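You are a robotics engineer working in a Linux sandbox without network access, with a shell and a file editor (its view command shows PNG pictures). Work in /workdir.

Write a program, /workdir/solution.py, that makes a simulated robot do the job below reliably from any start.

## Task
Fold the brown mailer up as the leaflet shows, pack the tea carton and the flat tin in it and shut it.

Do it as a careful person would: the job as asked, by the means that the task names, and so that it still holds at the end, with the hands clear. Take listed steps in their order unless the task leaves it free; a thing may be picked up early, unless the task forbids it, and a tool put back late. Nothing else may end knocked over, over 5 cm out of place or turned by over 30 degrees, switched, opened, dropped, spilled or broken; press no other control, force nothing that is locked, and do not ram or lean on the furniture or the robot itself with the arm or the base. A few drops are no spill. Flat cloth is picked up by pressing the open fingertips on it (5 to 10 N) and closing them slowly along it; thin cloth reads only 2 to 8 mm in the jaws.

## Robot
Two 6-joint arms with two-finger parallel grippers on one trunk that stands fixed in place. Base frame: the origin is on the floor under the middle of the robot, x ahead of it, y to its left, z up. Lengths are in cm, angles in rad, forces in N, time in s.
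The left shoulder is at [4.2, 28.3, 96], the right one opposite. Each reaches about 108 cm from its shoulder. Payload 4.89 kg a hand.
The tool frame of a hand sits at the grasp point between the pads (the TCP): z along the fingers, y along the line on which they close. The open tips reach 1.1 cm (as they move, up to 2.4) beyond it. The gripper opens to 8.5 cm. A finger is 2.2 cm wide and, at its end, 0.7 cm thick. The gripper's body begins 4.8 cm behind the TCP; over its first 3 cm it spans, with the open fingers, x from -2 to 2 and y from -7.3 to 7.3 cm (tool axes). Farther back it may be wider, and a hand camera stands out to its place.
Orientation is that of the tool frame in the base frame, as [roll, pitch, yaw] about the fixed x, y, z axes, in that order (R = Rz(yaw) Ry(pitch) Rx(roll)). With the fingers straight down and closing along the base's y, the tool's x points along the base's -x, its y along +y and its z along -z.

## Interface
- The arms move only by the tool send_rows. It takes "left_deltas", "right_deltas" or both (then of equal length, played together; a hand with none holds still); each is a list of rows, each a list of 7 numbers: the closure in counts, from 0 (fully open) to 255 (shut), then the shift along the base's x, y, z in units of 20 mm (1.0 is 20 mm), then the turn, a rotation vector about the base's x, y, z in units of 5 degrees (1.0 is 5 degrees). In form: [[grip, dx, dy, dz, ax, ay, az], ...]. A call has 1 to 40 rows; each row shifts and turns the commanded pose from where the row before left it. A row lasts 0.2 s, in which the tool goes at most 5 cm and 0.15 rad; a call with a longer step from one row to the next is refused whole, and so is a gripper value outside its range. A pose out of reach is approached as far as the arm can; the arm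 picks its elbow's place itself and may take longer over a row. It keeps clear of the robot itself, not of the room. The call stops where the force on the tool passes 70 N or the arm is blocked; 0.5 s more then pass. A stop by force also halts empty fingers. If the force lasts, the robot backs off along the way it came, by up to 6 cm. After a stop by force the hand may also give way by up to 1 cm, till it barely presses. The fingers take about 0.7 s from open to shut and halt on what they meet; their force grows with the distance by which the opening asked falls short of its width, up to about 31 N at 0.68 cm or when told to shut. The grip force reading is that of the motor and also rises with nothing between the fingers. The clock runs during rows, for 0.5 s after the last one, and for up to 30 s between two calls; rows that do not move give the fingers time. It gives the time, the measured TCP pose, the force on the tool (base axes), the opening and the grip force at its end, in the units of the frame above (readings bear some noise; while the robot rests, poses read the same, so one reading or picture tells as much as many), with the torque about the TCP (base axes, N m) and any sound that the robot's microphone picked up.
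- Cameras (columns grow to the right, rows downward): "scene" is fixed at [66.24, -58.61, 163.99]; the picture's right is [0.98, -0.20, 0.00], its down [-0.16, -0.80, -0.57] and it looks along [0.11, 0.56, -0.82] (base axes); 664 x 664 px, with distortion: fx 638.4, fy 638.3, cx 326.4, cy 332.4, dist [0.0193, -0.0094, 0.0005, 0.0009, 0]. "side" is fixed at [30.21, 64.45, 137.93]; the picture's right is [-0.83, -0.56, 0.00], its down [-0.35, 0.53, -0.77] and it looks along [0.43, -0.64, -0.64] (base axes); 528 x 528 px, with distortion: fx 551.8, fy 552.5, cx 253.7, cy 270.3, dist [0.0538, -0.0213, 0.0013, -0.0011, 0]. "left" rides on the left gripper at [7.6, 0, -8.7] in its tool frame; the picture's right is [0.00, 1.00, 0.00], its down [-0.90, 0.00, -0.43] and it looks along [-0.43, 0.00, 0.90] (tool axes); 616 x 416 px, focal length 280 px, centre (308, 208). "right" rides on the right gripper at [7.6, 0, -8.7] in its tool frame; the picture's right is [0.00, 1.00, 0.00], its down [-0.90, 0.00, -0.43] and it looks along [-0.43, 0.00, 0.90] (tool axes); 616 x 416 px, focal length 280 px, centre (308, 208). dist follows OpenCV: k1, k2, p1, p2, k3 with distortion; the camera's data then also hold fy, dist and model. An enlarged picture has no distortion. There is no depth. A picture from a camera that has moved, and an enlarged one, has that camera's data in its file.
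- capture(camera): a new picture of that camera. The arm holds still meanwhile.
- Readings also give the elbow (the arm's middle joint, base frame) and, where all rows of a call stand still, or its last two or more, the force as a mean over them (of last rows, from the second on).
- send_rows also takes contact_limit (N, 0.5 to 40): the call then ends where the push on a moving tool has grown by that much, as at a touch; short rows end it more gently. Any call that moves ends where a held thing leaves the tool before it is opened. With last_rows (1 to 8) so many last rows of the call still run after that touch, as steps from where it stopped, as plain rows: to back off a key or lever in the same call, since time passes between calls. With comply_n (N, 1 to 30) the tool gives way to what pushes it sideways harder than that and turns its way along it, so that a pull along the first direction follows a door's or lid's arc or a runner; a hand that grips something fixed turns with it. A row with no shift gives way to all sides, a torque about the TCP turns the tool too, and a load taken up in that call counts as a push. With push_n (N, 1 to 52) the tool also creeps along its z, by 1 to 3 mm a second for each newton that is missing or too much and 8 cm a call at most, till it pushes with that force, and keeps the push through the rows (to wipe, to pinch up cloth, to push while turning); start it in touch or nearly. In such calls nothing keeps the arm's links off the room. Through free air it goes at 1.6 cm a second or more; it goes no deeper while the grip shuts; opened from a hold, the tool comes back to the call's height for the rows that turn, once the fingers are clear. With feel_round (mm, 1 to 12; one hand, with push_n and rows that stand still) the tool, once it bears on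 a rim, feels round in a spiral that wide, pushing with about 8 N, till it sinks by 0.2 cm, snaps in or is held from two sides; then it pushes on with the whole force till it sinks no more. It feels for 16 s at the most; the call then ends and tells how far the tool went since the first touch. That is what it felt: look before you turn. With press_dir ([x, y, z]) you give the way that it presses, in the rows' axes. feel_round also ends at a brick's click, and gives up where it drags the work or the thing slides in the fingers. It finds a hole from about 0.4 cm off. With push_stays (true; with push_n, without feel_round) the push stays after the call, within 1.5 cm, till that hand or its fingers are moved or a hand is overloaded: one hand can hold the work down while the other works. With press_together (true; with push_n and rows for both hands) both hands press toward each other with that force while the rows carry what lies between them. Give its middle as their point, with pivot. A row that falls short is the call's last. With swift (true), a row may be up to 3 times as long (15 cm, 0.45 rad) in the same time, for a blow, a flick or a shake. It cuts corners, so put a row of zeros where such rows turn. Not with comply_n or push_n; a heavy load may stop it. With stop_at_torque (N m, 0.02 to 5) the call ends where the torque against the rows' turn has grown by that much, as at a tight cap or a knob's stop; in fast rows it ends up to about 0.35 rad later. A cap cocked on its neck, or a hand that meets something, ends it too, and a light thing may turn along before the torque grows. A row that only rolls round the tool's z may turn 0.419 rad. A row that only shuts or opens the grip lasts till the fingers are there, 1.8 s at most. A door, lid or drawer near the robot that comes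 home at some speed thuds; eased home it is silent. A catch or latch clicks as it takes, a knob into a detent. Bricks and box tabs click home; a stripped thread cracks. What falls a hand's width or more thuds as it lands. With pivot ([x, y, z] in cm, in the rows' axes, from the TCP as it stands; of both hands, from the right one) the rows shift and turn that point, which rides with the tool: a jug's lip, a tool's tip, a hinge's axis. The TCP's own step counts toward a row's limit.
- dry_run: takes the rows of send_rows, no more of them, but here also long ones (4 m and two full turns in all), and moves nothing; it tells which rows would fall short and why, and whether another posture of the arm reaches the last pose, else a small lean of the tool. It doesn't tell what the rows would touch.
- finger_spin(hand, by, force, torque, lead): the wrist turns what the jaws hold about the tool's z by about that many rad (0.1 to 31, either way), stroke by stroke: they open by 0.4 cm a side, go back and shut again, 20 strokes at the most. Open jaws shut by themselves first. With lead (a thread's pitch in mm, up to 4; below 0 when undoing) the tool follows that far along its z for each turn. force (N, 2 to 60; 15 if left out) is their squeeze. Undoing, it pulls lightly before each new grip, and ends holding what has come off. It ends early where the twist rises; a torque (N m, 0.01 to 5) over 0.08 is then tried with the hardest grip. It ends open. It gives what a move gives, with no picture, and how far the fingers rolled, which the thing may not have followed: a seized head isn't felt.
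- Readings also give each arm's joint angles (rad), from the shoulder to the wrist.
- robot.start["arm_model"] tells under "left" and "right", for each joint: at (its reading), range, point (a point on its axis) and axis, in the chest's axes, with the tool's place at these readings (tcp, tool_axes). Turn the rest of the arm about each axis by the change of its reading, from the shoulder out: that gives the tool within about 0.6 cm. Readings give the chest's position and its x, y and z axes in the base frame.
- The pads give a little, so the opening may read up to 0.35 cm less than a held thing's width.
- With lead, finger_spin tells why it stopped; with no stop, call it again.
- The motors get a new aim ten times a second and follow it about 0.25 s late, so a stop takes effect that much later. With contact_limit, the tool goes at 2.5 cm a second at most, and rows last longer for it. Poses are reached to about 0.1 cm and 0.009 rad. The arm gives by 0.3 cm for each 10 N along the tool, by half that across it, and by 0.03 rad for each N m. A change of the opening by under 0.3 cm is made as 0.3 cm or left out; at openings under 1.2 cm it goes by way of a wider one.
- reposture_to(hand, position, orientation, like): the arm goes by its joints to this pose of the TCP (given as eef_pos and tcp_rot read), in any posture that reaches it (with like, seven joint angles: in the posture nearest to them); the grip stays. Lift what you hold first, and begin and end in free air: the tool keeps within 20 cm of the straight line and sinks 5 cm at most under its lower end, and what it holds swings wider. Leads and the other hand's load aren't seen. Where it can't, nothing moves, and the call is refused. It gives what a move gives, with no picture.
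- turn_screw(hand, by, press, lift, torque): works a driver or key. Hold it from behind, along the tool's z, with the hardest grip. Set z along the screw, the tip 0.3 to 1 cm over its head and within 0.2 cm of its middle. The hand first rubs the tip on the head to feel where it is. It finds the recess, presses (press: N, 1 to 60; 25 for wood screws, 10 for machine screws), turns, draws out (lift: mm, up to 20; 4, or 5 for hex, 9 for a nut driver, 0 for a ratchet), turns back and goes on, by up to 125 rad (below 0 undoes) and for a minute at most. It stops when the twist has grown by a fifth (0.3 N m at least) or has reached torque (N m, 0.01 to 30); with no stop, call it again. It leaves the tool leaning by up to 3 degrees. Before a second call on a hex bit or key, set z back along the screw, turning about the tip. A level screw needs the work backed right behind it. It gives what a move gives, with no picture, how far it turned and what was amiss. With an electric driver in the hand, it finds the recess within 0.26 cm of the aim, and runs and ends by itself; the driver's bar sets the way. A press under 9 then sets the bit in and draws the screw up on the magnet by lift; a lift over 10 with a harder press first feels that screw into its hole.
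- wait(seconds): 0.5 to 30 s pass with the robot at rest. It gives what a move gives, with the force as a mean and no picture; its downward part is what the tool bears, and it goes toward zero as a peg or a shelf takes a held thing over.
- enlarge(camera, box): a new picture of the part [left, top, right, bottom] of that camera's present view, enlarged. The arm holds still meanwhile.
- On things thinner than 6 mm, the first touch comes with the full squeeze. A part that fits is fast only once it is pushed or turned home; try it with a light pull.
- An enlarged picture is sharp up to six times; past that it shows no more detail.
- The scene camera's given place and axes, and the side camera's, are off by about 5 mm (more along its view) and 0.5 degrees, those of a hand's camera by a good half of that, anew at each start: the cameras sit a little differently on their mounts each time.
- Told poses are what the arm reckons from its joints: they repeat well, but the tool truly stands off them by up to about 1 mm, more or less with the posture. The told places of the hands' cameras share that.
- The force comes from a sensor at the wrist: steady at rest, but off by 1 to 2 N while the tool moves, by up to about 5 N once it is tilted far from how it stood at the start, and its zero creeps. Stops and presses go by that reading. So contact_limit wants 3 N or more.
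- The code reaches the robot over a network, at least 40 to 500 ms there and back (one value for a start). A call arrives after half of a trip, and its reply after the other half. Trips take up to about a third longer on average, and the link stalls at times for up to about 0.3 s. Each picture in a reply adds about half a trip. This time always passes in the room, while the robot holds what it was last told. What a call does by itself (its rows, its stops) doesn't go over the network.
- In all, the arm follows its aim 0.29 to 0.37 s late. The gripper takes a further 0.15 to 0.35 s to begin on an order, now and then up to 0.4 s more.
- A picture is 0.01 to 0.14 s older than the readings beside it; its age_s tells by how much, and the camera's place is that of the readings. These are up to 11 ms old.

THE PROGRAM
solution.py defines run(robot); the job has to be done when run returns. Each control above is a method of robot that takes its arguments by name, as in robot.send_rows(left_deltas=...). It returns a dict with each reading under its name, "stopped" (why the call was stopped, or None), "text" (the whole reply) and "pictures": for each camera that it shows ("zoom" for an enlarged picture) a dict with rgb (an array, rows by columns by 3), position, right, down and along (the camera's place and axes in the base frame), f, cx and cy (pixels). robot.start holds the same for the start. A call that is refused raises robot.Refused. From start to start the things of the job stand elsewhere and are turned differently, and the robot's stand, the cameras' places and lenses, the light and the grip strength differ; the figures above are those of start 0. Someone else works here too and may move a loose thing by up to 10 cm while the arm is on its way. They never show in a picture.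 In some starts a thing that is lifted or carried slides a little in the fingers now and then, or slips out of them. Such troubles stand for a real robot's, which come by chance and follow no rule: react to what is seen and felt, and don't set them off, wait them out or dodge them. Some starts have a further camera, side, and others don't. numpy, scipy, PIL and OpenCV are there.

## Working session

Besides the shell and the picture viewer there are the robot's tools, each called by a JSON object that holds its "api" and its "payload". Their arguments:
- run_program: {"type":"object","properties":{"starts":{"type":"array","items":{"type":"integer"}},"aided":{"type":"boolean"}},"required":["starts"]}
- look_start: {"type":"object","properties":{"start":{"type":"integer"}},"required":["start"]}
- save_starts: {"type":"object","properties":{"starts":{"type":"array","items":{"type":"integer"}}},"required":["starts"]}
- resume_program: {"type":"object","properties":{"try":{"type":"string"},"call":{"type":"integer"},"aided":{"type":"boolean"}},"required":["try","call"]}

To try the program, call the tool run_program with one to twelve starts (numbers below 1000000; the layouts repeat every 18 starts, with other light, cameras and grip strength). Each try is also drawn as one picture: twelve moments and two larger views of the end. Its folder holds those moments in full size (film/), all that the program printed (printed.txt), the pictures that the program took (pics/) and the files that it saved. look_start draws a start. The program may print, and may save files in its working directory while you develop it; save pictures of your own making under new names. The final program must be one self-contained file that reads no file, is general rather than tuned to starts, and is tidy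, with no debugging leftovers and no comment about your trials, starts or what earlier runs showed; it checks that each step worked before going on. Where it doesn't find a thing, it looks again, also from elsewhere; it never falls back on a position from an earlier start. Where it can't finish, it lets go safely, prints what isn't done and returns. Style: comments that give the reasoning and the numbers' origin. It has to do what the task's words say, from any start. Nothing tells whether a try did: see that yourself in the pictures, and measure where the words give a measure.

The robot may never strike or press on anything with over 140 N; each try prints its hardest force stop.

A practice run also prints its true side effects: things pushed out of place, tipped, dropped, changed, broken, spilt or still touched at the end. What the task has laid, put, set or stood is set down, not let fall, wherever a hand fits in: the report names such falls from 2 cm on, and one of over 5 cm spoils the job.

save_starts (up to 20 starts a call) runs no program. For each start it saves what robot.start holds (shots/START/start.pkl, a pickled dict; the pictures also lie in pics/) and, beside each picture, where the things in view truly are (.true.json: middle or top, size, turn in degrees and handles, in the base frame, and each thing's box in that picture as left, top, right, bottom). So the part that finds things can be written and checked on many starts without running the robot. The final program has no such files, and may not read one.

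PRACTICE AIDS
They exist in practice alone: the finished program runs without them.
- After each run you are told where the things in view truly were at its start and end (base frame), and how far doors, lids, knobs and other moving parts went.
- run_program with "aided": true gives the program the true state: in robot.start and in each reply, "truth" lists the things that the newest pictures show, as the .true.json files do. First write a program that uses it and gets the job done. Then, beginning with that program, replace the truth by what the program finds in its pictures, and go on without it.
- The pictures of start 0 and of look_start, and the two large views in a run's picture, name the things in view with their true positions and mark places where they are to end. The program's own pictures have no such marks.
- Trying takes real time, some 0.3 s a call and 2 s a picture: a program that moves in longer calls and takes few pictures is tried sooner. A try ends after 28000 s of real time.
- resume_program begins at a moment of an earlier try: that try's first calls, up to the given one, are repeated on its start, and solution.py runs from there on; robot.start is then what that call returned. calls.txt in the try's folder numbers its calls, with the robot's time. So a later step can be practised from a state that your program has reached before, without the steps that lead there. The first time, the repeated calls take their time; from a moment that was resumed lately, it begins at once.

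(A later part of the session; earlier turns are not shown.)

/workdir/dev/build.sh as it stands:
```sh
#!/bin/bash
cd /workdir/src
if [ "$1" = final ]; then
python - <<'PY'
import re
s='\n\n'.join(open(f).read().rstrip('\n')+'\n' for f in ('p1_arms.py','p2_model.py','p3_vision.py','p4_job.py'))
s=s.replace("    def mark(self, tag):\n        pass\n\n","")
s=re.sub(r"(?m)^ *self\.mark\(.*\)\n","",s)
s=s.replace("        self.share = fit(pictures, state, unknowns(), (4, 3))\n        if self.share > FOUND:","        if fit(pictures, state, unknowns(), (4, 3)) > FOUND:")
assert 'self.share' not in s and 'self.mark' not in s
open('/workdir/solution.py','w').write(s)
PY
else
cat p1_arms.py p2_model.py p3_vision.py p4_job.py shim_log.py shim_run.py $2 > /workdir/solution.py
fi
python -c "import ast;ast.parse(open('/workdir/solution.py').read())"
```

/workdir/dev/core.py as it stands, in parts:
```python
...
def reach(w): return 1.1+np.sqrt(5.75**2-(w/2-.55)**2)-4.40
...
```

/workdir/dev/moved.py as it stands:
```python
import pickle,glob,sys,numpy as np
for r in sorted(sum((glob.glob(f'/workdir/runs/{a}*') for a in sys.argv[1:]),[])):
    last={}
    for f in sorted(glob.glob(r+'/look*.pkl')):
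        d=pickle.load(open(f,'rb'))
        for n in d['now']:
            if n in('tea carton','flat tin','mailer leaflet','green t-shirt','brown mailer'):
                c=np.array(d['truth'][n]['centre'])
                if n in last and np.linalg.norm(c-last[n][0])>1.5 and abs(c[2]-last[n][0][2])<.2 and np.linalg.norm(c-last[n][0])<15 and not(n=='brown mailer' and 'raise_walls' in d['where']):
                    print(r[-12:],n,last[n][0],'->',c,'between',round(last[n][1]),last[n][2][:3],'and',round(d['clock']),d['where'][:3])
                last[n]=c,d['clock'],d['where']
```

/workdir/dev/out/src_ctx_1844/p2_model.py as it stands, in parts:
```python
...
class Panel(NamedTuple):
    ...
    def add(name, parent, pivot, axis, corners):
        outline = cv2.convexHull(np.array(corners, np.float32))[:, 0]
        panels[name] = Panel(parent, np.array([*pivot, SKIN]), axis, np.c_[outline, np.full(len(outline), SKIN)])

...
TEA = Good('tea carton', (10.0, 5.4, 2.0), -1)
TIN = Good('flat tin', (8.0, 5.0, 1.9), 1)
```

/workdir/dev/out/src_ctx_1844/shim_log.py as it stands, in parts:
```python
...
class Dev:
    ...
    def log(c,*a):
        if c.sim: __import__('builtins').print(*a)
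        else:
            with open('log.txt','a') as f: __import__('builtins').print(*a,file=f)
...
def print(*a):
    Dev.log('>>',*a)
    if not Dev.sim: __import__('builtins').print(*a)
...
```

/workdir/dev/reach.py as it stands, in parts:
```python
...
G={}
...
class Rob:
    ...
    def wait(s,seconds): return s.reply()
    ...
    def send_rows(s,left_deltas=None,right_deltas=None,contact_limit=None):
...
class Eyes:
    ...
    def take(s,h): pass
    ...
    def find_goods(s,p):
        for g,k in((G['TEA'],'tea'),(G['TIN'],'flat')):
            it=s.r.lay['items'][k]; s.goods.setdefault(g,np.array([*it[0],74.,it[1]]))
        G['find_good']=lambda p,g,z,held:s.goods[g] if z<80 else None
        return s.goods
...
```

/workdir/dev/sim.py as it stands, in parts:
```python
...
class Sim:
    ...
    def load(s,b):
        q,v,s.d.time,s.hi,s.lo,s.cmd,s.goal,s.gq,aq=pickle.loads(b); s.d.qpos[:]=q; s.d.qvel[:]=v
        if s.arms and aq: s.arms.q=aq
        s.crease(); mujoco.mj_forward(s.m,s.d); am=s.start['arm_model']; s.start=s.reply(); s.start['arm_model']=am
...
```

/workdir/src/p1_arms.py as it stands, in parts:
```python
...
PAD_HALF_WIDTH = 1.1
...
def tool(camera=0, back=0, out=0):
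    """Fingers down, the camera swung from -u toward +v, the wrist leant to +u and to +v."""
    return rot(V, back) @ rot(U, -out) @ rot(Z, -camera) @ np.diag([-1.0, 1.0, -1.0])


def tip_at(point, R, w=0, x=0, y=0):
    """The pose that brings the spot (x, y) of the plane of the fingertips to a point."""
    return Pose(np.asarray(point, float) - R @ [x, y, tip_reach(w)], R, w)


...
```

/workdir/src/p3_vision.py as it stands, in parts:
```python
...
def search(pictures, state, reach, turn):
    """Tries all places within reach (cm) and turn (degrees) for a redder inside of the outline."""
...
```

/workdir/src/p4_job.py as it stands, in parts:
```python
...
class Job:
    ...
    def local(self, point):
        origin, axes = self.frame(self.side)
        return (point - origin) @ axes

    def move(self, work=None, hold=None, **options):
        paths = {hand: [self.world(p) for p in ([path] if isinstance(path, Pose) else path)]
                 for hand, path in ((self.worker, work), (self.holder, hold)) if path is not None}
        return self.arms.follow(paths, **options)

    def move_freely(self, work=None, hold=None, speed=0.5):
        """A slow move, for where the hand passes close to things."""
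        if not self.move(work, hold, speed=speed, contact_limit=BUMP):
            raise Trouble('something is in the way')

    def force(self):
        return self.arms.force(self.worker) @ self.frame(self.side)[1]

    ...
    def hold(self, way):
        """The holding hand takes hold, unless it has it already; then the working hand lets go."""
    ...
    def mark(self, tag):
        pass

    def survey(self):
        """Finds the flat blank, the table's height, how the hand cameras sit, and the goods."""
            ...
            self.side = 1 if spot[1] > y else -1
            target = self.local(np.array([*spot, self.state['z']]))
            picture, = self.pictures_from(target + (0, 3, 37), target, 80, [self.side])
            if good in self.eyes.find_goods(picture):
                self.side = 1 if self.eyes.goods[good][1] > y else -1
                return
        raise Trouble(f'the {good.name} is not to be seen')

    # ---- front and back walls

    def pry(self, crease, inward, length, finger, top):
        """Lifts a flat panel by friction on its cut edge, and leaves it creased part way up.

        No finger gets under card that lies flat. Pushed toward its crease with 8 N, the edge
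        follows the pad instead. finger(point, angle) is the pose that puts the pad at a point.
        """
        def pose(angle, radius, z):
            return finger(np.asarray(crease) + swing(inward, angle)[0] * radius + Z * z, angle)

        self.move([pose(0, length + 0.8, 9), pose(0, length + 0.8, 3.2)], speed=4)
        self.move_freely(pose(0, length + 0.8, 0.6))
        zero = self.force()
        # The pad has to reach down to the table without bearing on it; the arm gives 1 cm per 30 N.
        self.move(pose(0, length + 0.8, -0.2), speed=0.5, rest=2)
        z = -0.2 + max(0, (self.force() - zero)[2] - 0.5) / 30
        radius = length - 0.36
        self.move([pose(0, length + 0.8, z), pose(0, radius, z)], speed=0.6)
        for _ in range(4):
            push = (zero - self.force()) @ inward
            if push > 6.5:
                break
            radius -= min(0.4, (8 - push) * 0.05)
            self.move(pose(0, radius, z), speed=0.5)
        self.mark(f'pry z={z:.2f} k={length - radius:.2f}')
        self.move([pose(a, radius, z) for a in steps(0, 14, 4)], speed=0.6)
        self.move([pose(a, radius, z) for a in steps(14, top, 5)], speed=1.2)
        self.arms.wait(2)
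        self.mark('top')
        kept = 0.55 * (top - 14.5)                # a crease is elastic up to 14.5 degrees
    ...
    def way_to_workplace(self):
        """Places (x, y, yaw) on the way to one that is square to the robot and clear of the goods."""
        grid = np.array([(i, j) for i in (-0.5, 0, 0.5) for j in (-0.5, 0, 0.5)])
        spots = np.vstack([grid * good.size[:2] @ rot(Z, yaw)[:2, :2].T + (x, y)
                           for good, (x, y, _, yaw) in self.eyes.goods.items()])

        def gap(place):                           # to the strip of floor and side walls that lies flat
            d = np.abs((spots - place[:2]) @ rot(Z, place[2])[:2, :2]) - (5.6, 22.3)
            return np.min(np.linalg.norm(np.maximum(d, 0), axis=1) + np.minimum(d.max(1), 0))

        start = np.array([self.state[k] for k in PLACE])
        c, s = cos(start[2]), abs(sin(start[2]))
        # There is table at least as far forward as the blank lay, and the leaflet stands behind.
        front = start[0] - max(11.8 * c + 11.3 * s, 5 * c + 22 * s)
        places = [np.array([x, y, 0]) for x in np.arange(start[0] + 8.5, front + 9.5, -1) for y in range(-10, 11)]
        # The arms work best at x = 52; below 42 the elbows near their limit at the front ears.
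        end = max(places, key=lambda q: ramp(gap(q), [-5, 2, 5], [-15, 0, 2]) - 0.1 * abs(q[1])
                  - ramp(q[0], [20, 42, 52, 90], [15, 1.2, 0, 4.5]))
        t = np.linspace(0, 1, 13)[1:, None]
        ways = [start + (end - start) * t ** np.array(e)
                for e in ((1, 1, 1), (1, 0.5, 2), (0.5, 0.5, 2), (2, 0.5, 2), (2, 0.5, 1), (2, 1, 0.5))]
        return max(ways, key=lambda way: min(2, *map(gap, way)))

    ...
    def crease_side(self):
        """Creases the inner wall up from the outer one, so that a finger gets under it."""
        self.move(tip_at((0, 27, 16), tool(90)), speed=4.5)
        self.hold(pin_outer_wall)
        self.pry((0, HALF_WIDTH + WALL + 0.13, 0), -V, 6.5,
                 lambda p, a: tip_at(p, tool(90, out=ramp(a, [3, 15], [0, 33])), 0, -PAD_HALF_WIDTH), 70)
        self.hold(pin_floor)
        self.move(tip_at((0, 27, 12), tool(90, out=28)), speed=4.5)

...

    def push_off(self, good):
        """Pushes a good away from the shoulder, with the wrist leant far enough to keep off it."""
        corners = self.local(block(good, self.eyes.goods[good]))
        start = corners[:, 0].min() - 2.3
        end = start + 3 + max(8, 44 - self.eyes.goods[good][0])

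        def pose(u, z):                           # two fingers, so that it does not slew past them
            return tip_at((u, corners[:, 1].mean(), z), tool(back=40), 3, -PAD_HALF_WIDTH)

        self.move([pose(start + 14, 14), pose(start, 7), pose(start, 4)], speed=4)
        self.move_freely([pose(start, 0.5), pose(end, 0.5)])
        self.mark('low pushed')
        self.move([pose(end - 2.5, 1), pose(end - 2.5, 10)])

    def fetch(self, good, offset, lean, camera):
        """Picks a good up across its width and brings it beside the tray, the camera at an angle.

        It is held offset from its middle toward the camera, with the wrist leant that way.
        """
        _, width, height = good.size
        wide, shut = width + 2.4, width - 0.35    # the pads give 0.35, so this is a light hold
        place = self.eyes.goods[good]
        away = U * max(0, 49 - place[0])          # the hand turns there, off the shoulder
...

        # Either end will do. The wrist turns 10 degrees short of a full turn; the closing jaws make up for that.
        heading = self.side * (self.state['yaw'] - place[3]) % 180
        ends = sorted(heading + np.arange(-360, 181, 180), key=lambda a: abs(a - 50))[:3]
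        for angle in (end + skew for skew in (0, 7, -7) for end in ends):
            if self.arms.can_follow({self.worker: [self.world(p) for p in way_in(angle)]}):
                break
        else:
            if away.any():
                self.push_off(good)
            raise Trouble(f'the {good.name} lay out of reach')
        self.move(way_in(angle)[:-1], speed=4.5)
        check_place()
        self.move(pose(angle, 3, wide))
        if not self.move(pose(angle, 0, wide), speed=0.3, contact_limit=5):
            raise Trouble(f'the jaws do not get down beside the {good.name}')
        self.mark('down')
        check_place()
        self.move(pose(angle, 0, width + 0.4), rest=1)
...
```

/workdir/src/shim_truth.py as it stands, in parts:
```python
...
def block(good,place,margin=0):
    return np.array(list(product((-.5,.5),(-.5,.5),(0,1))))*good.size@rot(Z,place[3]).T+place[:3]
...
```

```bash
cd /workdir; python - <<'PY'
import glob,re
for f in sorted(glob.glob('runs/02[3-9]*/log.txt')):
    L=open(f).read().splitlines(); o=[]
    for i,l in enumerate(L):
        m=re.search(r' (\w) pry z=(\S+) k=(\S+): tip\((\S+) (\S+) (\S+)\) w(\S+) F\((\S+) (\S+) (\S+)\).*box\((\S+) (\S+)',l)
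        if m:
            front=float(m[7])>1
            o.append(f"{'F' if front else 's'}{m[1]} z{m[2]} k{m[3]} t{m[6]} F({m[8] if front else m[9]},{m[10]}) b{m[11] if front else m[12]}")
    print(f[5:-8],' | '.join(o))
PY
```

```text
023_start11 Fr z-0.20 k0.36 t0.1 F(-6.8,0.8) b0.2 | sr z-0.10 k0.36 t0.0 F(17.4,4.1) b-0.1 | sl z0.01 k0.36 t0.0 F(15.1,3.8) b-0.0
024_start36 Fl z-0.10 k0.36 t0.4 F(-8.5,3.1) b0.1 | sl z-0.09 k0.36 t0.0 F(15.8,2.0) b0.0
024_start38 Fl z0.04 k0.36 t0.4 F(-8.3,1.4) b-0.1 | sl z0.02 k0.36 t-0.0 F(17.9,0.7) b-0.0 | sr z0.02 k0.36 t0.0 F(9.7,2.4) b-0.2
024_start45 
024_start48 Fr z-0.01 k0.36 t0.5 F(-8.1,3.2) b0.0 | sr z0.01 k0.36 t0.0 F(16.3,0.5) b-0.1 | sl z0.06 k0.36 t0.0 F(16.2,3.4) b-0.1
024_start49 Fl z-0.04 k0.36 t0.4 F(-10.5,4.6) b-0.0 | sl z-0.08 k0.36 t0.0 F(20.7,5.8) b-0.1 | sr z-0.02 k0.36 t-0.0 F(11.4,4.2) b-0.2
024_start52 Fl z-0.04 k0.36 t0.4 F(-7.6,2.2) b-0.0
025_start54 Fl z-0.10 k0.36 t0.4 F(-7.8,3.3) b0.1 | sl z-0.14 k0.36 t0.0 F(13.0,3.5) b-0.0 | sr z-0.02 k0.36 t0.1 F(11.8,2.3) b-0.2
025_start59 Fr z0.04 k0.36 t0.4 F(-7.9,2.9) b0.0 | sr z-0.10 k0.36 t0.1 F(19.1,4.4) b-0.1 | sl z0.02 k0.36 t0.1 F(10.8,0.2) b-0.1
025_start61 Fl z-0.01 k0.36 t0.4 F(-10.4,1.6) b-0.0 | sl z-0.13 k0.36 t0.0 F(15.4,1.1) b0.0 | sr z-0.04 k0.36 t-0.0 F(15.1,3.2) b-0.2
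025_start63 Fr z-0.00 k0.36 t0.4 F(-6.9,2.2) b0.1 | sr z-0.02 k0.36 t0.1 F(16.2,0.2) b-0.1 | sl z-0.04 k0.36 t0.0 F(7.0,0.2) b-0.1
025_start67 Fl z-0.04 k0.36 t0.4 F(-7.9,3.8) b-0.1 | sl z-0.07 k0.36 t-0.0 F(17.5,3.6) b-0.0 | sr z0.01 k0.36 t0.0 F(7.8,0.5) b-0.3
025_start70 Fl z-0.04 k0.36 t0.4 F(-9.6,2.3) b0.1
026_start70 
028_start73 Fl z-0.01 k0.36 t0.4 F(-7.2,1.3) b0.1 | sl z-0.10 k0.36 t0.0 F(16.2,1.7) b-0.1 | sr z-0.08 k0.36 t0.0 F(12.6,2.5) b-0.2
028_start75 Fl z-0.05 k0.36 t0.4 F(-10.1,3.0) b0.0 | sl z-0.12 k0.36 t0.0 F(21.1,4.0) b-0.1 | sr z0.06 k0.36 t0.0 F(10.3,-0.7) b-0.2
028_start76 Fl z-0.02 k0.36 t0.4 F(-7.0,3.0) b-0.0 | sl z-0.13 k0.36 t0.0 F(16.3,2.1) b0.2 | sr z-0.04 k0.36 t-0.0 F(9.7,3.8) b-0.4
028_start78 Fr z-0.20 k0.36 t0.3 F(-8.0,0.9) b0.1 | sr z-0.20 k0.36 t-0.1 F(12.4,-0.3) b-0.1 | sl z-0.13 k0.36 t-0.0 F(10.6,4.4) b-0.1
028_start80 Fr z-0.10 k0.36 t0.5 F(-7.0,2.3) b0.1 | sr z-0.12 k0.36 t0.0 F(18.6,2.9) b-0.1 | sl z0.07 k0.36 t0.0 F(12.1,1.1) b-0.1
028_start81 Fr z-0.09 k0.36 t0.4 F(-7.4,0.7) b0.0 | sr z-0.09 k0.36 t-0.0 F(18.7,1.7) b-0.1 | sl z0.00 k0.36 t0.0 F(13.5,2.7) b-0.1
028_start82 Fr z-0.07 k0.47 t0.4 F(-7.4,2.6) b-0.1 | sr z-0.06 k0.36 t0.0 F(16.5,1.4) b0.0 | sl z-0.08 k0.36 t-0.0 F(10.1,3.1) b-0.2
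028_start88 Fl z-0.05 k0.36 t0.5 F(-7.0,1.6) b0.0 | sl z-0.12 k0.36 t0.0 F(13.6,4.4) b-0.0 | sr z-0.13 k0.36 t0.1 F(15.0,2.0) b-0.1
029_start101 Fr z-0.20 k0.36 t0.1 F(-5.8,1.2) b0.1 | sr z-0.03 k0.36 t0.1 F(18.1,3.1) b-0.0 | sl z-0.00 k0.36 t-0.0 F(9.7,3.0) b-0.2
029_start102 Fr z-0.06 k0.36 t0.4 F(-7.8,2.3) b-0.0 | sr z-0.14 k0.36 t0.0 F(19.9,3.1) b-0.0 | sl z-0.02 k0.36 t-0.0 F(9.8,0.5) b-0.2
029_start104 Fl z-0.02 k0.36 t0.4 F(-7.9,1.4) b0.1 | sl z-0.13 k0.36 t0.0 F(14.6,2.6) b0.1 | sr z-0.01 k0.36 t-0.0 F(8.2,4.1) b-0.2
029_start105 Fl z-0.20 k0.50 t0.6 F(-6.6,10.9) b-0.0 | Fl z-0.20 k0.45 t0.4 F(-7.7,4.4) b0.1 | sl z-0.11 k0.36 t0.0 F(12.9,2.8) b0.0 | sr z-0.01 k0.36 t0.0 F(11.3,2.8) b-0.1
029_start107 Fl z-0.06 k0.36 t0.4 F(-9.3,3.2) b-0.0 | sl z-0.01 k0.36 t0.0 F(17.6,0.4) b-0.1 | sr z0.01 k0.36 t0.0 F(10.5,0.4) b-0.2
029_start73 Fl z-0.06 k0.36 t0.4 F(-7.6,4.5) b-0.0 | sl z-0.11 k0.36 t0.0 F(16.7,0.7) b-0.1 | sr z0.02 k0.36 t0.0 F(15.3,3.0) b-0.3
029_start88 Fl z-0.02 k0.36 t0.4 F(-7.3,2.1) b0.0 | sl z-0.13 k0.36 t0.0 F(14.5,4.2) b-0.1 | sr z0.07 k0.36 t0.1 F(12.7,-0.1) b-0.1
029_start92 Fl z0.01 k0.36 t0.4 F(-7.2,0.5) b-0.0 | sl z-0.01 k0.36 t0.0 F(11.7,0.9) b0.0 | sr z0.16 k0.36 t0.1 F(9.9,0.0) b-0.1
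```

```bash
cd /workdir; grep -rhi "mean" runs/*/printed.txt runs/*/log.txt 2>/dev/null | cut -c1-400 | head -8; ls runs/029_start105 | head -20; ls runs/029_start105/pics | head; python - <<'PY'
import pickle
d=pickle.load(open('/workdir/shots/0/start.pkl','rb')); print(list(d))
PY
```

```text
calls.txt
film
film.png
log.txt
look00.pkl
look01.pkl
look02.pkl
look03.pkl
look04.pkl
look05.pkl
look06.pkl
look07.pkl
look08.pkl
look09.pkl
look10.pkl
look11.pkl
look12.pkl
look13.pkl
look14.pkl
look15.pkl
000_left.json
000_left.png
000_right.json
000_right.png
000_scene.json
000_scene.png
000_side.json
000_side.png
002_left.json
002_left.png
['stopped', 'text', 'clock', 'left_eef_pos', 'left_tcp_rot', 'left_force', 'left_ft_torque', 'left_width', 'left_finger_force', 'left_joint angles', 'left_elbow', 'right_eef_pos', 'right_tcp_rot', 'right_force', 'right_ft_torque', 'right_width', 'right_finger_force', 'right_joint angles', 'right_elbow', 'chest position', 'chest axes', 'pictures', 'arm_model']
```

```bash
cd /workdir; cat > solution.py <<'EOF'
import numpy as np
def run(robot):
    r=robot.start
    def sh(t,r): print(t,r['clock'],r['left_eef_pos'],r['left_force'],{k:v for k,v in r.items() if 'mean' in k})
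    sh('start',r); print(r['text'][:900])
    g=int(round(255*(1-5/8.5)))
    r=robot.send_rows(left_deltas=[[g,0,0,-.2,0,0,0]]*2+[[g,0,0,0,0,0,0]]*2); sh('down',r); print(r['text'][:900])
    r=robot.send_rows(left_deltas=[[g,0,0,0,0,0,0]]*3); sh('rest',r)
    r=robot.wait(seconds=1); sh('wait',r)
    r=robot.send_rows(left_deltas=[[g,0,0,.2,0,0,0]]*2+[[g,0,0,0,0,0,0]]*2); sh('up',r)
    r=robot.wait(seconds=1); sh('wait',r)
    r=robot.send_rows(left_deltas=[[g,0,0,-.2,0,0,0]]*2); sh('down, no rest',r)
    r=robot.wait(seconds=1); sh('wait',r)
EOF
```

```text
(no output)
```

{"api": "resume_program", "payload": {"try": "029_start105", "call": 25}}

```text
start 105: the program ran to its end; ended at 62 s after 7 calls; force stops 0; side effects: mailer back is still touched; picture: runs/030_start105/film.png
truly, at the start (base frame, cm): brown mailer middle [60.3, -3.0, 74.1], turned -99.0 degrees; tea carton middle [66.2, 34.7, 75.0], turned -158.0 degrees; brown mailer inside top [60.7, -3.1, 74.3], turned -99.0 degrees; flat tin middle [62.1, -36.2, 74.9], turned 176.0 degrees; brown mailer left inner wall middle [63.3, 15.9, 74.1], turned to 0.0 degrees (shut 90.0, open 0.0); brown mailer right inner wall middle [57.2, -21.9, 74.1], turned to 0.0 degrees (shut 90.0, open 0.0); brown mailer right wall top middle [57.8, -18.6, 74.1], turned to 0.0 degrees (shut 90.0, open 0.0); brown mailer left wall top middle [62.8, 12.5, 74.1], turned to 0.0 degrees (shut 90.0, open 0.0); brown mailer right outer wall middle [58.3, -15.1, 74.1], turned to -0.0 degrees (shut 90.0, open 0.0); brown mailer left outer wall middle [62.2, 9.1, 74.1], turned to -0.0 degrees (shut 90.0, open 0.0); brown mailer right back ear middle [66.9, -15.4, 74.1], turned to 0.0 degrees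 (shut 90.0, open 0.0); brown mailer right front ear middle [50.0, -12.7, 74.1], turned to -0.0 degrees (shut 90.0, open 0.0); green t-shirt middle [86.7, 55.3, 77.7], its own corners (two of the hem, then the upper outer ends) [[85.7, 46.9, 74.2], [83.9, 56.0, 74.2], [96.8, 56.9, 74.1], [79.2, 49.5, 74.1]], the middle of its top edge [93.6, 64.1, 74.7], 17% lying open; brown mailer left back ear middle [70.5, 6.7, 74.1], turned to 0.0 degrees (shut 90.0, open 0.0); brown mailer left front ear middle [53.6, 9.4, 74.1], turned to -0.0 degrees (shut 90.0, open 0.0); brown mailer right lid wing middle [75.7, -15.9, 74.1], turned to 0.0 degrees (shut 90.0, open 0.0)
truly, at the end (base frame, cm): brown mailer middle [60.3, -3.0, 74.2], turned -99.0 degrees; tea carton middle [66.2, 34.7, 75.0], turned -158.0 degrees; brown mailer inside top [60.7, -3.1, 74.3], turned -99.0 degrees; flat tin middle [62.1, -36.2, 74.9], turned 176.0 degrees; brown mailer back wall middle [68.9, -4.4, 74.1], turned to -0.0 degrees (shut 90.0, open 0.0); brown mailer front wall middle [51.7, -1.6, 74.2], turned to -0.0 degrees (shut 90.0, open 0.0); brown mailer lid middle [77.3, -5.8, 74.1], turned to 0.0 degrees (shut 90.0, open 0.0); brown mailer left front ear middle [53.6, 9.4, 74.2], turned to -0.0 degrees (shut 90.0, open 0.0); brown mailer left back ear middle [70.5, 6.7, 74.2], turned to 0.0 degrees (shut 90.0, open 0.0); brown mailer right back ear middle [67.0, -15.4, 74.2], turned to 0.0 degrees (shut 90.0, open 0.0); brown mailer left lid wing middle [79.0, 4.4, 74.2], turned to 0.0 degrees (shut 90.0, open 0.0); brown mailer right lid wing middle [75.7, -15.9, 74.2], turned to 0.0 degrees (shut 90.0, open 0.0); brown mailer left outer wall middle [62.2, 9.1, 74.2], turned to 0.0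 degrees (shut 90.0, open 0.0); brown mailer right front ear middle [50.0, -12.7, 74.2], turned to -0.0 degrees (shut 90.0, open 0.0); brown mailer tuck flap middle [85.4, -7.1, 74.2], turned to -0.0 degrees (shut 90.0, open 0.0); brown mailer left wall top middle [62.8, 12.5, 74.2], turned to -0.0 degrees (shut 90.0, open 0.0)
truly, parts that move: brown mailer left inner wall turns from 90 (shut) to 0 (open) degrees: 0 at the start, 0 to 0 on the way, -0 at the end; brown mailer right inner wall turns from 90 (shut) to 0 (open) degrees: 0 at the start, 0 to 0 on the way, 0 at the end; brown mailer right wall top turns from 90 (shut) to 0 (open) degrees: 0 at the start, 0 to 0 on the way, -0 at the end; brown mailer left wall top turns from 90 (shut) to 0 (open) degrees: 0 at the start, 0 to 0 on the way, -0 at the end; brown mailer right outer wall turns from 90 (shut) to 0 (open) degrees: -0 at the start, -0 to -0 on the way, 0 at the end; brown mailer left outer wall turns from 90 (shut) to 0 (open) degrees: -0 at the start, -0 to -0 on the way, 0 at the end; brown mailer right back ear turns from 90 (shut) to 0 (open) degrees: 0 at the start, 0 to 0 on the way, 0 at the end; brown mailer right front ear turns from 90 (shut) to 0 (open) degrees: -0 at the start, -0 to -0 on the way, -0 at the end
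start 51.2 [50.51, 1.71, 77.09] [0.0, -0.1, 0.6] {}
clock: 51.2
left_eef_pos: [50.51, 1.71, 77.09]
left_tcp_rot: [3.0, -0.002, 1.412]
left_force: [0.0, -0.1, 0.6]
left_ft_torque: [0.01, 0.0, 0.01]
left_width: 5.04
left_finger_force: 0.0
left_joint angles: [0.532, 0.574, 0.0, 1.951, 2.656, 1.623, -1.201]
left_elbow: [25.5, 29.71, 131.71]
right_eef_pos: [70.35, -4.01, 76.61]
right_tcp_rot: [2.607, 0.499, -2.005]
right_force: [-7.4, -3.0, 25.5]
right_ft_torque: [0.42, 0.2, -0.14]
right_width: 0.0
right_finger_force: 16.5
right_joint angles: [0.141, 0.916, 0.0, 1.326, 1.981, 0.899, -1.225]
right_elbow: [39.29, -36.5, 121.91]
left joints allow a turn about the tool's z of: [1.745, -4.189]
chest position: [-0.04, -0.01, 96.01]
chest axes: [[1.0, 0.0, 0.0007], [0.0, 1.0, 0.0], [-0.0007, 0.0, 1.0]]
down 52.9 [50.48, 1.77, 76.29] [0.3, -0.1, 0.4] {'left_mean force': [0.38, -0.08, 0.28], 'right_mean force': [-7.48, -3.04, 25.28]}
clock: 52.9
left_eef_pos: [50.48, 1.77, 76.29]
left_tcp_rot: [3.0, -0.002, 1.412]
left_force: [0.3, -0.1, 0.4]
left_mean force: [0.38, -0.08, 0.28]
left_ft_torque: [0.01, 0.05, 0.02]
left_width: 5.04
left_finger_force: 0.1
left_joint angles: [0.531, 0.59, 0.0, 1.953, 2.674, 1.623, -1.201]
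left_elbow: [26.0, 29.4, 131.31]
right_eef_pos: [70.35, -4.01, 76.61]
right_tcp_rot: [2.607, 0.499, -2.005]
right_force: [-7.3, -2.9, 25.5]
right_mean force: [-7.48, -3.04, 25.28]
right_ft_torque: [0.38, 0.19, -0.13]
right_width: 0.0
right_finger_force: 17.7
right_joint angles: [0.141, 0.916, 0.0, 1.326, 1.981, 0.899, -1.225]
right_elbow: [39.29, -36.5, 121.91]
left joints allow a turn about the tool's z of: [1.745, -4.189]
chest position: [-0.04, -0.01, 96.01]
chest axes: [[1.0, 0.0, 0.0007], [0.0, 1.0, 0.0], [-0.0007, 0.0, 1.0]]
rest 54.3 [50.48, 1.77, 76.29] [0.4, -0.3, 0.4] {'left_mean force': [0.36, -0.07, 0.36], 'right_mean force': [-7.43, -3.03, 25.25]}
wait 56.0 [50.49, 1.77, 76.29] [0.2, -0.1, 0.4] {'left_mean force': [0.37, -0.04, 0.37], 'right_mean force': [-7.4, -3.04, 25.2]}
up 57.7 [50.48, 1.71, 77.05] [0.6, 0.2, 0.0] {'left_mean force': [0.43, 0.25, -0.11], 'right_mean force': [-7.41, -3.02, 25.13]}
wait 59.3 [50.48, 1.71, 77.05] [0.5, 0.2, -0.1] {'left_mean force': [0.54, 0.28, -0.15], 'right_mean force': [-7.42, -3.01, 25.17]}
down, no rest 60.6 [50.5, 1.7, 76.27] [0.1, -0.5, -0.1] {}
wait 62.3 [50.5, 1.68, 76.28] [0.1, -0.3, -0.1] {'left_mean force': [-0.02, -0.39, 0.02], 'right_mean force': [-7.23, -2.99, 25.18]}
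```

```bash
cd /workdir; python - <<'PY'
import cv2,numpy as np,glob
a=cv2.imread('runs/029_start105/pics/000_scene.png'); b=cv2.imread('runs/029_start101/pics/000_scene.png')
cv2.imwrite('dev/out/s.png',np.hstack([a,b]))
PY
```

```text
(no output)
```

View /workdir/dev/out/s.png

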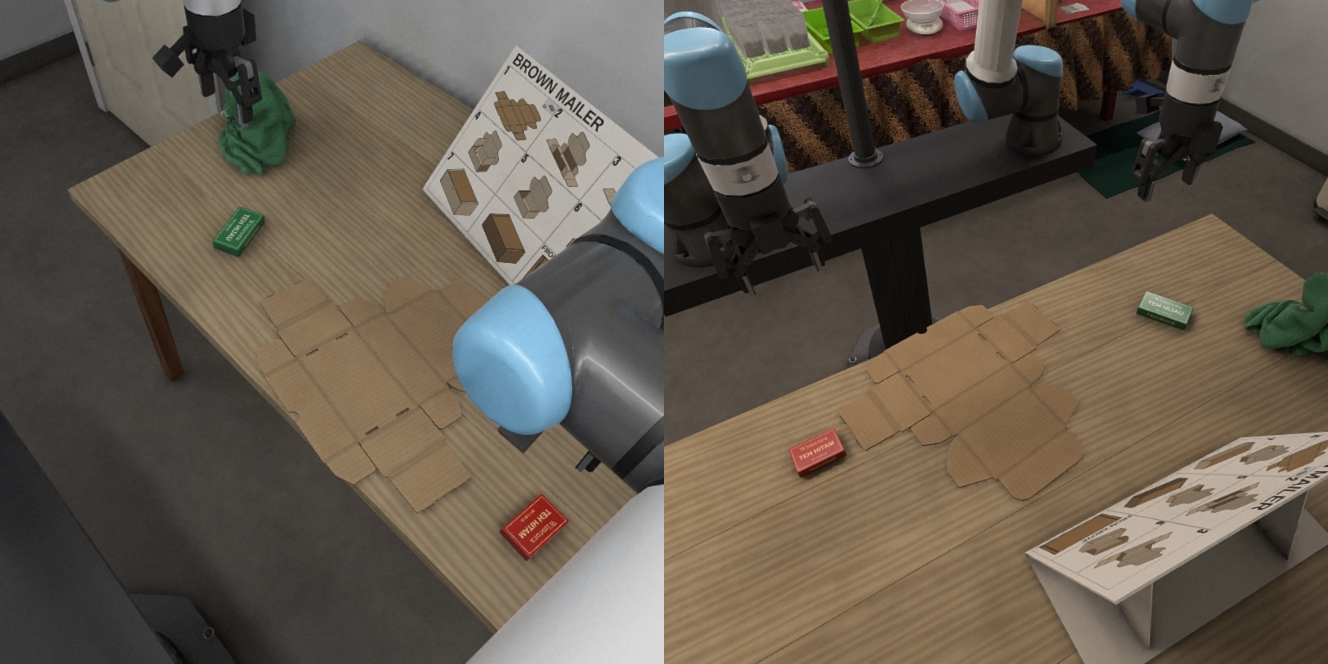

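```bash
cd /workdir; python - <<'PY'
import glob,re
for f in sorted(glob.glob('runs/02[3-9]*/log.txt')):
    L=open(f).read().splitlines(); o=[]
    for i,l in enumerate(L):
        m=re.search(r' (\w) (grip|over|low):.*ff(\d+).* (tea|fla)\([^)]*\)in\((\S+) (\S+) (\S+)\)',l)
        if m and m[2]!='low': o.append(f"{m[2][0]} {m[4]} f{m[3]} {m[5]},{m[6]},{m[7]}")
    if o: print(f[5:-8],' | '.join(o))
PY
python dev/moved.py 023 024 025 028 | cut -c1-200
```

```text
023_start11 g tea f8 -3.0,0.1,2.6 | o tea f9 -3.1,0.0,2.6 | g fla f18 0.1,-0.1,1.6 | o fla f18 0.2,0.1,1.6
024_start38 g tea f7 -3.1,0.0,2.6 | o tea f6 -3.1,0.0,2.6 | g fla f18 0.0,0.0,1.9 | o fla f17 0.1,-0.0,1.9
024_start48 g tea f13 -2.9,0.0,2.6 | o tea f12 -3.0,0.1,2.6 | g fla f18 0.2,-0.1,1.6 | o fla f18 0.1,0.0,1.7
025_start54 g tea f5 -3.1,0.0,2.8 | o tea f5 -3.1,0.0,2.8 | g fla f20 -0.4,-0.0,1.7 | o fla f20 -0.3,-0.0,1.7
025_start59 g tea f10 -2.9,-0.1,2.6 | o tea f11 -2.9,-0.0,2.6 | g fla f16 0.0,0.1,1.7 | o fla f17 0.1,0.0,1.7
025_start61 g tea f8 -2.9,0.0,2.7 | o tea f9 -3.0,0.0,2.8 | g fla f18 0.1,0.1,1.6 | o fla f18 0.2,0.1,1.7
025_start67 g tea f8 -3.1,0.0,2.7 | o tea f8 -3.0,-0.1,2.6 | g fla f17 -0.1,0.0,1.7 | o fla f17 -0.1,-0.1,1.8
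028_start75 g tea f8 -2.9,0.1,2.6 | o tea f8 -2.8,0.1,2.6 | g fla f17 0.0,-0.1,1.6 | o fla f18 -0.1,-0.0,1.7
028_start76 g tea f5 -2.9,-0.0,2.6 | o tea f4 -3.0,0.1,2.6 | g fla f5 -0.0,-0.1,1.7 | o fla f5 0.0,0.1,1.8
028_start78 g tea f12 -3.0,-0.0,2.8 | o tea f12 -2.9,-0.0,2.8 | g fla f20 0.1,0.1,1.9 | o fla f20 0.1,0.0,1.9
028_start80 g tea f8 -3.1,-0.1,2.7 | o tea f8 -3.1,-0.0,2.6 | g fla f19 0.1,0.0,1.8 | o fla f19 0.1,-0.0,1.9
028_start81 g tea f10 -2.9,0.1,2.6 | o tea f10 -2.9,0.0,2.6 | g fla f17 -0.1,-0.0,2.0 | o fla f17 -0.1,0.0,1.9
028_start82 g tea f4 -3.2,0.1,3.0 | o tea f4 -3.1,0.1,2.9 | g fla f20 -0.1,0.1,1.9 | o fla f20 -0.0,0.0,1.9
028_start88 g tea f8 -3.3,-0.1,2.7 | o tea f7 -3.3,-0.0,2.8
029_start101 g tea f7 -3.1,0.0,2.6 | o tea f7 -3.1,-0.1,2.6 | g fla f18 0.0,0.0,1.9 | o fla f17 -0.0,-0.1,2.0
029_start102 g tea f11 -2.9,-0.0,2.6 | o tea f11 -3.0,-0.0,2.6 | g fla f18 0.0,0.0,1.9 | o fla f18 0.1,-0.1,2.0
029_start104 g tea f6 -3.2,0.1,2.6 | o tea f6 -3.0,0.1,2.5 | g fla f19 0.0,0.0,1.7 | o fla f19 -0.0,-0.0,1.8
029_start105 g tea f6 -3.0,0.1,2.8 | o tea f6 -3.0,0.0,2.8 | g fla f17 -0.2,0.0,1.6 | o fla f18 -0.2,0.1,1.6
029_start107 g tea f11 -3.2,0.0,2.7 | o tea f11 -3.2,0.0,2.7 | g fla f19 -0.0,0.0,1.8 | o fla f19 -0.0,-0.0,1.8
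029_start73 g tea f7 -3.1,-0.0,2.6 | o tea f7 -3.2,0.0,2.6 | g fla f17 0.1,-0.1,1.7 | o fla f18 0.1,0.1,1.8
029_start88 g tea f9 -3.3,-0.0,2.7 | o tea f8 -3.3,-0.0,2.7 | g fla f18 0.0,0.0,1.6 | o fla f18 -0.0,-0.0,1.7
029_start92 g tea f8 -3.3,0.0,2.8 | o tea f8 -3.2,-0.0,2.8 | g fla f16 -0.3,-0.0,1.7 | o fla f17 -0.2,-0.0,1.8
/028_start76 flat tin [ 56.4 -32.9  74.9] -> [ 48.2 -34.9  74.9] between 391 ['lock_sides', 'achieve', 'look'] and 438 ['lock_sides', 'achieve', 'look']
/028_start78 brown mailer [52.  -0.7 74.1] -> [51.9 -3.2 74.1] between 345 ['lock_sides', 'achieve', 'look'] and 397 ['lock_sides', 'achieve', 'look']
/028_start88 flat tin [ 36.7 -38.4  74.9] -> [ 27.2 -37.2  74.9] between 408 ['lock_sides', 'achieve', 'look'] and 457 ['lock_sides', 'achieve', 'look']
```

```bash
cd /workdir; python - <<'PY'
s=open('src/p4_job.py').read()
old=s[s.index("        # The pad has to reach down to the table without"):s.index("        radius = length - 0.36")]
new='''        # The pad has to reach down to the table without bearing on it; the arm gives 1 cm per 30 N.
        z = 0                                     # it stays so if the pad is beyond the table's edge
        for depth in (-0.2, -0.45):
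            self.move(pose(0, length + 0.8, depth), speed=0.5, rest=2)
            load = (self.force() - zero)[2]
            if load > 1.2:
                z = depth + (load - 0.5) / 30
                break
'''
s=s.replace(old,new)
s=s.replace("# There is table at least as far forward as the blank lay, and the leaflet stands behind.","# There is table about as far forward as the blank lay, and the leaflet stands behind.")
old=s[s.index("    def push_off(self, good):"):s.index("    def fetch(self, good")]
s=s.replace(old,"")
s=s.replace('''    # ---- front and back walls
''','''    def push_off(self, good, least):
        """Pushes a good away from the robot, by 8 or more and till all of it is beyond a least u."""
        corners = self.local(block(good, self.eyes.goods[good]))
        near = corners[:, 0].min()
        start, end = near - 2.3, max(near + 8, least)

        def pose(u, z):                           # two fingers, so that it does not slew past them
            return tip_at((u, corners[:, 1].mean(), z), tool(back=40), 3, -PAD_HALF_WIDTH)

        self.move([pose(start + 14, 14), pose(start, 7), pose(start, 4)], speed=4)
        self.move_freely([pose(start, 0.5), pose(end, 0.5)])
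        self.mark('low pushed')
        self.move([pose(end - 2.5, 1), pose(end - 2.5, 10)])

    # ---- front and back walls
''')
s=s.replace('''            if away.any():
                self.push_off(good)
''','''            if away.any():                        # with the wrist leant, the arm reaches nearer in
                self.push_off(good, 40 - self.state['x'])
''')
s=s.replace('''        self.move(tip_at((0, 27, 16), tool(90)), speed=4.5)
        self.hold(pin_outer_wall)
''','''        above = tip_at((0, 27, 16), tool(90))
        self.move(above, speed=4.5)
        for good, place in self.eyes.find_goods(self.eyes.take(self.worker)).items():
            outline = cv2.convexHull(self.local(block(good, place))[:, :2].astype(np.float32))
            if cv2.pointPolygonTest(outline, (0, 23.9), True) > -2:       # where the finger goes down
                self.push_off(good, 4)
                self.move(above, speed=4.5)
        self.hold(pin_outer_wall)
''')
open('src/p4_job.py','w').write(s)
PY
cd dev; cat > r3.py <<'EOF'
import sys; sys.argv=sys.argv[:1]+['','1.0']
from reach import *
import reach,cv2
Job=G['Job']; Job.way_to_workplace=reach._w
for n in range(18):
    r0=Rob(n); j=Job(r0); j.survey(); e=j.way_to_workplace()[-1]; j.state.update(x=e[0],y=e[1],yaw=0); o=[]
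    for g,q in j.eyes.goods.items():
        j.side=1 if q[1]>e[1] else -1
        o.append((j.local(q[:3])[:2].round(1),round(cv2.pointPolygonTest(cv2.convexHull(j.local(G['block'](g,q))[:,:2].astype(np.float32)),(0,23.9),True),1)))
    print(n,o)
EOF
python r3.py
```

```text
0 [(array([11.2, 32.1]), -10.9), (array([ 7.5, 36.4]), -12.1)]
1 [(array([ 8.4, 33.9]), -7.9), (array([ 7.8, 31.8]), -7.1)]
2 [(array([-4.7, 32.8]), -4.7), (array([-10.2,  29.6]), -7.2)]
3 [(array([-4.5, 32.7]), -4.3), (array([-3.3, 34.5]), -7.1)]
4 [(array([ 4.3, 33.1]), -6.4), (array([ 4.7, 31.9]), -6.0)]
5 [(array([-8.3, 32.9]), -9.4), (array([-4. , 40.8]), -13.4)]
6 [(array([ 1.5, 32.9]), -3.4), (array([ 3.2, 33. ]), -7.1)]
7 [(array([-4.6, 30.8]), -3.2), (array([-6.4, 29.5]), -3.9)]
8 [(array([ 4.3, 33.5]), -5.6), (array([ 8.2, 34.5]), -8.7)]
9 [(array([-8.9, 32.1]), -6.5), (array([-5.8, 31. ]), -4.7)]
10 [(array([-10.8,  31.5]), -7.9), (array([-6.2, 32.6]), -6.7)]
11 [(array([12.7, 33.9]), -11.1), (array([ 8. , 38.1]), -11.6)]
12 [(array([-4.1, 32.6]), -4.6), (array([-6.9, 31.6]), -6.9)]
13 [(array([-9.3, 32.4]), -7.0), (array([-3.1, 33.3]), -5.3)]
14 [(array([ 8.4, 36.8]), -9.9), (array([ 9.3, 33.3]), -8.5)]
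15 [(array([ 9.4, 34.7]), -8.6), (array([ 5.3, 36.2]), -9.6)]
16 [(array([-7.5, 27.4]), -2.6), (array([-6.8, 29.4]), -5.6)]
17 [(array([-7.5, 29.2]), -3.5), (array([-4.9, 30.4]), -3.5)]
```

```bash
cd /workdir; python - <<'PY'
import pickle,glob
for f in sorted(glob.glob('runs/028_start88/look*.pkl'))[30:42]:
    d=pickle.load(open(f,'rb')); print(f[-6:-4],d['clock'],d['where'],d['hand'])
PY
grep -n capture runs/028_start88/calls.txt | sed -n 31,42p; cat src/hack.py
```

```text
30 516.4 ['pack', 'locate', 'pictures_from'] left
31 528.7 ['pack', 'lay_tea', 'fetch'] left
32 533.4 ['pack', 'lay_tea', 'fetch'] left
33 560.5 ['pack', 'look', 'look', 'pictures_from'] left
34 562.5 ['pack', 'look', 'look', 'pictures_from'] left
35 569.6 ['pack', 'locate', 'pictures_from'] right
36 582.5 ['pack', 'look', 'look', 'pictures_from'] right
37 584.5 ['pack', 'look', 'look', 'pictures_from'] right
38 589.2 ['pack', 'locate', 'pictures_from'] right
39 602.3 ['pack', 'look', 'look', 'pictures_from'] right
40 604.4 ['pack', 'look', 'look', 'pictures_from'] right
41 609.2 ['pack', 'locate', 'pictures_from'] right
204:204 516.6 s capture
210:210 528.9 s capture
213:213 533.6 s capture
225:225 560.7 s capture
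227:227 562.8 s capture
231:231 569.8 s capture
246:246 582.7 s capture
248:248 584.7 s capture
251:251 589.5 s capture
266:266 602.5 s capture
268:268 604.6 s capture
271:271 609.4 s capture
_m=Job.mark
def mark(s,tag):
    _m(s,tag)
    if tag=='lifted' and s.side==1 and Dev.x0>70:
        a=s.arms.aim['left']; s.arms.follow({'left':[a.opened(0)]},rest=4); _m(s,'lifted'); s.arms.follow({'left':[a]},rest=2)
Job.mark=mark
```

```bash
cd /workdir; cat > dev/mkres.py <<'EOF'
"""python dev/mkres.py run look 'code' -> src/res.py"""
import sys,pickle,numpy as np
d=pickle.load(open(f'/workdir/runs/{sys.argv[1]}/look{int(sys.argv[2]):02d}.pkl','rb'))
st={k:float(v) for k,v in d['state'].items()}
open('/workdir/src/res.py','w').write(f'''
def _run(robot):
    j=Job(robot); j.state.update({st}); j.side={1 if d['hand']=='left' else -1}
    for h,m in { {k:v.tolist() for k,v in d['mounts'].items()} }.items(): j.eyes.mounts[h][:]=m
    for g in(TEA,TIN): j.eyes.goods[g]=np.array({ {k:v.tolist() for k,v in d['goods'].items()} }[g.name])
    exec({sys.argv[3]!r},{{**globals(),'j':j}})
''')
EOF
python dev/mkres.py 028_start88 35 "j.pack(TIN,j.lay_tin)"; dev/build.sh x res.py
```

```text
(no output)
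```

{"api": "resume_program", "payload": {"try": "028_start88", "call": 231, "aided": true}}

```text
start 88: the program ran to its end; ended at 648 s after 47 calls; force stops 0; side effects: none; picture: runs/031_start88/film.png
truly, at the start (base frame, cm): brown mailer middle [35.0, -14.7, 74.1], turned -117.0 degrees; tea carton middle [36.0, 18.4, 75.0], turned -174.0 degrees; brown mailer inside top [35.4, -14.9, 74.3], turned -117.0 degrees; flat tin middle [36.7, -38.4, 74.9], turned -74.0 degrees; brown mailer right lid wing middle [45.8, -31.6, 74.1], turned to 0.0 degrees (shut 90.0, open 0.0); brown mailer right back ear middle [37.6, -28.5, 74.1], turned to 0.0 degrees (shut 90.0, open 0.0); brown mailer lid middle [50.4, -22.5, 74.1], turned to -0.0 degrees (shut 90.0, open 0.0); brown mailer left inner wall middle [43.6, 2.4, 74.1], turned to 0.0 degrees (shut 90.0, open 0.0); brown mailer tuck flap middle [57.7, -26.1, 74.1], turned to -0.0 degrees (shut 90.0, open 0.0); mailer leaflet middle [75.2, -10.9, 87.3], turned -91.0 degrees; brown mailer right inner wall middle [26.4, -31.8, 74.1], turned to 0.0 degrees (shut 90.0, open 0.0); brown mailer right wall top middle [27.9, -28.7, 74.1], turned to 0.0 degrees (shut 90.0, open 0.0); brown mailer left wall top middle [42.1, -0.6, 74.1], turned to 0.0 degrees (shut 90.0, open 0.0); brown mailer left back ear middle [47.7, -8.5, 74.1], turned to 0.0 degrees (shut 90.0, open 0.0); brown mailer right outer wall middle [29.5, -25.6, 74.1], turned to -0.0 degrees (shut 90.0, open 0.0); brown mailer back wall middle [42.8, -18.6, 74.1], turned to -0.0 degrees (shut 90.0, open 0.0)
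truly, at the end (base frame, cm): brown mailer middle [44.3, -9.0, 74.1], turned -89.0 degrees; tea carton middle [43.9, -8.0, 75.3], turned 92.0 degrees; brown mailer inside top [44.7, -9.0, 74.3], turned -89.0 degrees; flat tin middle [44.4, -8.4, 77.2], turned -180.0 degrees; brown mailer tuck flap middle [50.3, -8.9, 94.0], turned to 0.8 degrees (shut 90.0, open 0.0); brown mailer right lid wing middle [50.1, -19.2, 85.9], turned to 0.6 degrees (shut 90.0, open 0.0); brown mailer lid middle [50.1, -8.9, 85.8], turned to -1.4 degrees (shut 90.0, open 0.0); brown mailer right wall top middle [44.4, -17.7, 80.5], turned to 89.3 degrees (shut 90.0, open 0.0); green t-shirt middle [56.7, 45.3, 77.7], its own corners (two of the hem, then the upper outer ends) [[55.7, 36.9, 74.2], [53.9, 46.0, 74.2], [66.8, 46.9, 74.1], [49.2, 39.5, 74.1]], the middle of its top edge [63.6, 54.1, 74.7], 17% lying open; brown mailer right inner wall middle [44.3, -17.4, 77.4], turned to 90.0 degrees (shut 90.0, open 0.0); brown mailer right outer wall middle [44.4, -18.1, 77.3], turned to 89.6 degrees (shut 90.0, open 0.0); brown mailer front wall middle [38.7, -9.0, 77.3], turned to 90.1 degrees (shut 90.0, open 0.0); brown mailer right back ear middle [47.5, -17.7, 77.2], turned to 89.5 degrees (shut 90.0, open 0.0); brown mailer left lid wing middle [49.9, 1.4, 85.9], turned to 0.2 degrees (shut 90.0, open 0.0); brown mailer left wall top middle [44.2, -0.2, 80.5], turned to 88.5 degrees (shut 90.0, open 0.0); brown mailer back wall middle [49.8, -8.9, 77.3], turned to 89.4 degrees (shut 90.0, open 0.0)
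truly, parts that move: brown mailer right lid wing turns from 90 (shut) to 0 (open) degrees: 0 at the start, 0 to 0.6 on the way, 0.6 at the end; brown mailer right back ear turns from 90 (shut) to 0 (open) degrees: 0 at the start, -32.6 to 156.5 on the way, 89.5 at the end; brown mailer lid turns from 90 (shut) to 0 (open) degrees: -0 at the start, -2.1 to 1.5 on the way, -1.4 at the end; brown mailer left inner wall turns from 90 (shut) to 0 (open) degrees: 0 at the start, 0 to 108.2 on the way, 90.8 at the end; brown mailer tuck flap turns from 90 (shut) to 0 (open) degrees: -0 at the start, -0 to 0.8 on the way, 0.8 at the end; brown mailer right inner wall turns from 90 (shut) to 0 (open) degrees: 0 at the start, 0 to 109.2 on the way, 90 at the end; brown mailer right wall top turns from 90 (shut) to 0 (open) degrees: 0 at the start, -0.5 to 99.3 on the way, 89.3 at the end; brown mailer left wall top turns from 90 (shut) to 0 (open) degrees: 0 at the start, -0.5 to 98.9 on the way, 88.5 at the end
lay_tin: the flat tin lay out of reach
```

```bash
cd /workdir; cut -c1-100,250-420 runs/031_start88/log.txt; grep -o "low pushed.*F([^)]*)" runs/031_start88/log.txt;  grep -o "fla([^)]*)" runs/031_start88/log.txt | head -3
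```

```text
   good flat tin [ 27.1 -37.   73.9 104.3] err [-0.1  0.2  0.3]
590 r low pushed: tip(-5.2 27.5 1.2) w3.08 F(-0.9 -0.1 0.6) H2 box(0.0 -0.1 -0.3 0.0)  ff0 tea(-0.3 
>> lay_tin: the flat tin lay out of reach
606 r LOOK n2 0.88 0s: at(44.3 -8.7 73.9 0.6) bw=90 fw=89 lfe=85 lbe=82 rfe=84 rbe=89 box(-0.0 0.3 0
   good flat tin [ 44.2 -37.   73.9  90.8] err [-0.2  0.2 -0.2]
619 r down: tip(-0.6 28.3 1.1) w7.40 F(-0.2 0.5 0.3) H1 box(-0.0 0.3 0.4 0.0)  ff0 tea(-0.4 -0.8 1.4
623 r grip: tip(-0.6 28.3 0.6) w5.00 F(-0.0 0.2 0.4) H1 box(-0.0 0.3 0.4 0.0)  ff17 tea(-0.4 -0.8 1.
629 r high: tip(-3.2 22.9 4.2) w5.00 F(0.1 0.5 -0.3) H1 box(-0.0 0.3 0.4 0.0)  ff18 tea(-0.4 -0.8 1.
632 r over: tip(-0.8 -0.5 9.9) w5.00 F(0.4 0.7 -0.3) H1 box(-0.0 0.3 0.4 0.0)  ff18 tea(-0.4 -0.8 1.
632 r u=0.37: tip(-0.8 -0.5 9.9) w5.00 F(0.4 0.7 -0.3) H1 box(-0.0 0.3 0.4 0.0) 
   STOP stopped in row 11 (right hand): the force on the tool changed by as much as was asked; the
638 r low: tip(0.2 -0.4 2.8) w5.00 F(0.7 0.7 0.1) H1 box(-0.0 0.3 0.2 0.0)  ff18 tea(-0.4 -0.8 1.4 2
642 r out: tip(-4.7 7.7 18.3) w6.24 F(0.5 0.7 0.1) H1 box(-0.0 0.3 0.4 0.0)  ff0 tea(-0.4 -0.8 1.4 2
647 r LOOK n2 0.87 0s: at(44.3 -8.7 73.9 0.5) bw=90 fw=89 lfe=85 lbe=82 rfe=84 rbe=89 box(-0.0 0.3 0
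low pushed: tip(-5.2 27.5 1.2) w3.08 F(-0.9 -0.1 0.6)
fla(-0.6 28.1 1.0 1.0 0.0)
fla(-0.2 28.5 1.0 1.0 0.0)
fla(-0.5 28.5 1.1 1.0 0.0)
```

```bash
cd /workdir; cat > src/hack.py <<'EOF'
_cs=Job.crease_side; done=set()
def crease_side(s):
    for g,q in s.eyes.goods.items():
        c=s.local(block(g,q))
        if c[:,1].mean()>0 and abs(c[:,0].mean())<4 and g not in done:
            done.add(g); far=c[:,1].max(); P=lambda v,z:tip_at((c[:,0].mean(),v,z),tool(90),4)
            s.move([P(far+2.5,14),P(far+2.5,3)],speed=4); s.move_freely([P(far+2.5,.5),P(far+1.1-(c[:,1].min()-23),.5)]); s.mark('low shoved'); s.move([P(far+3-(c[:,1].min()-23),1),P(far-(c[:,1].min()-23)+3,14)])
    _cs(s)
Job.crease_side=crease_side
EOF
dev/build.sh x hack.py
```

```text
(no output)
```

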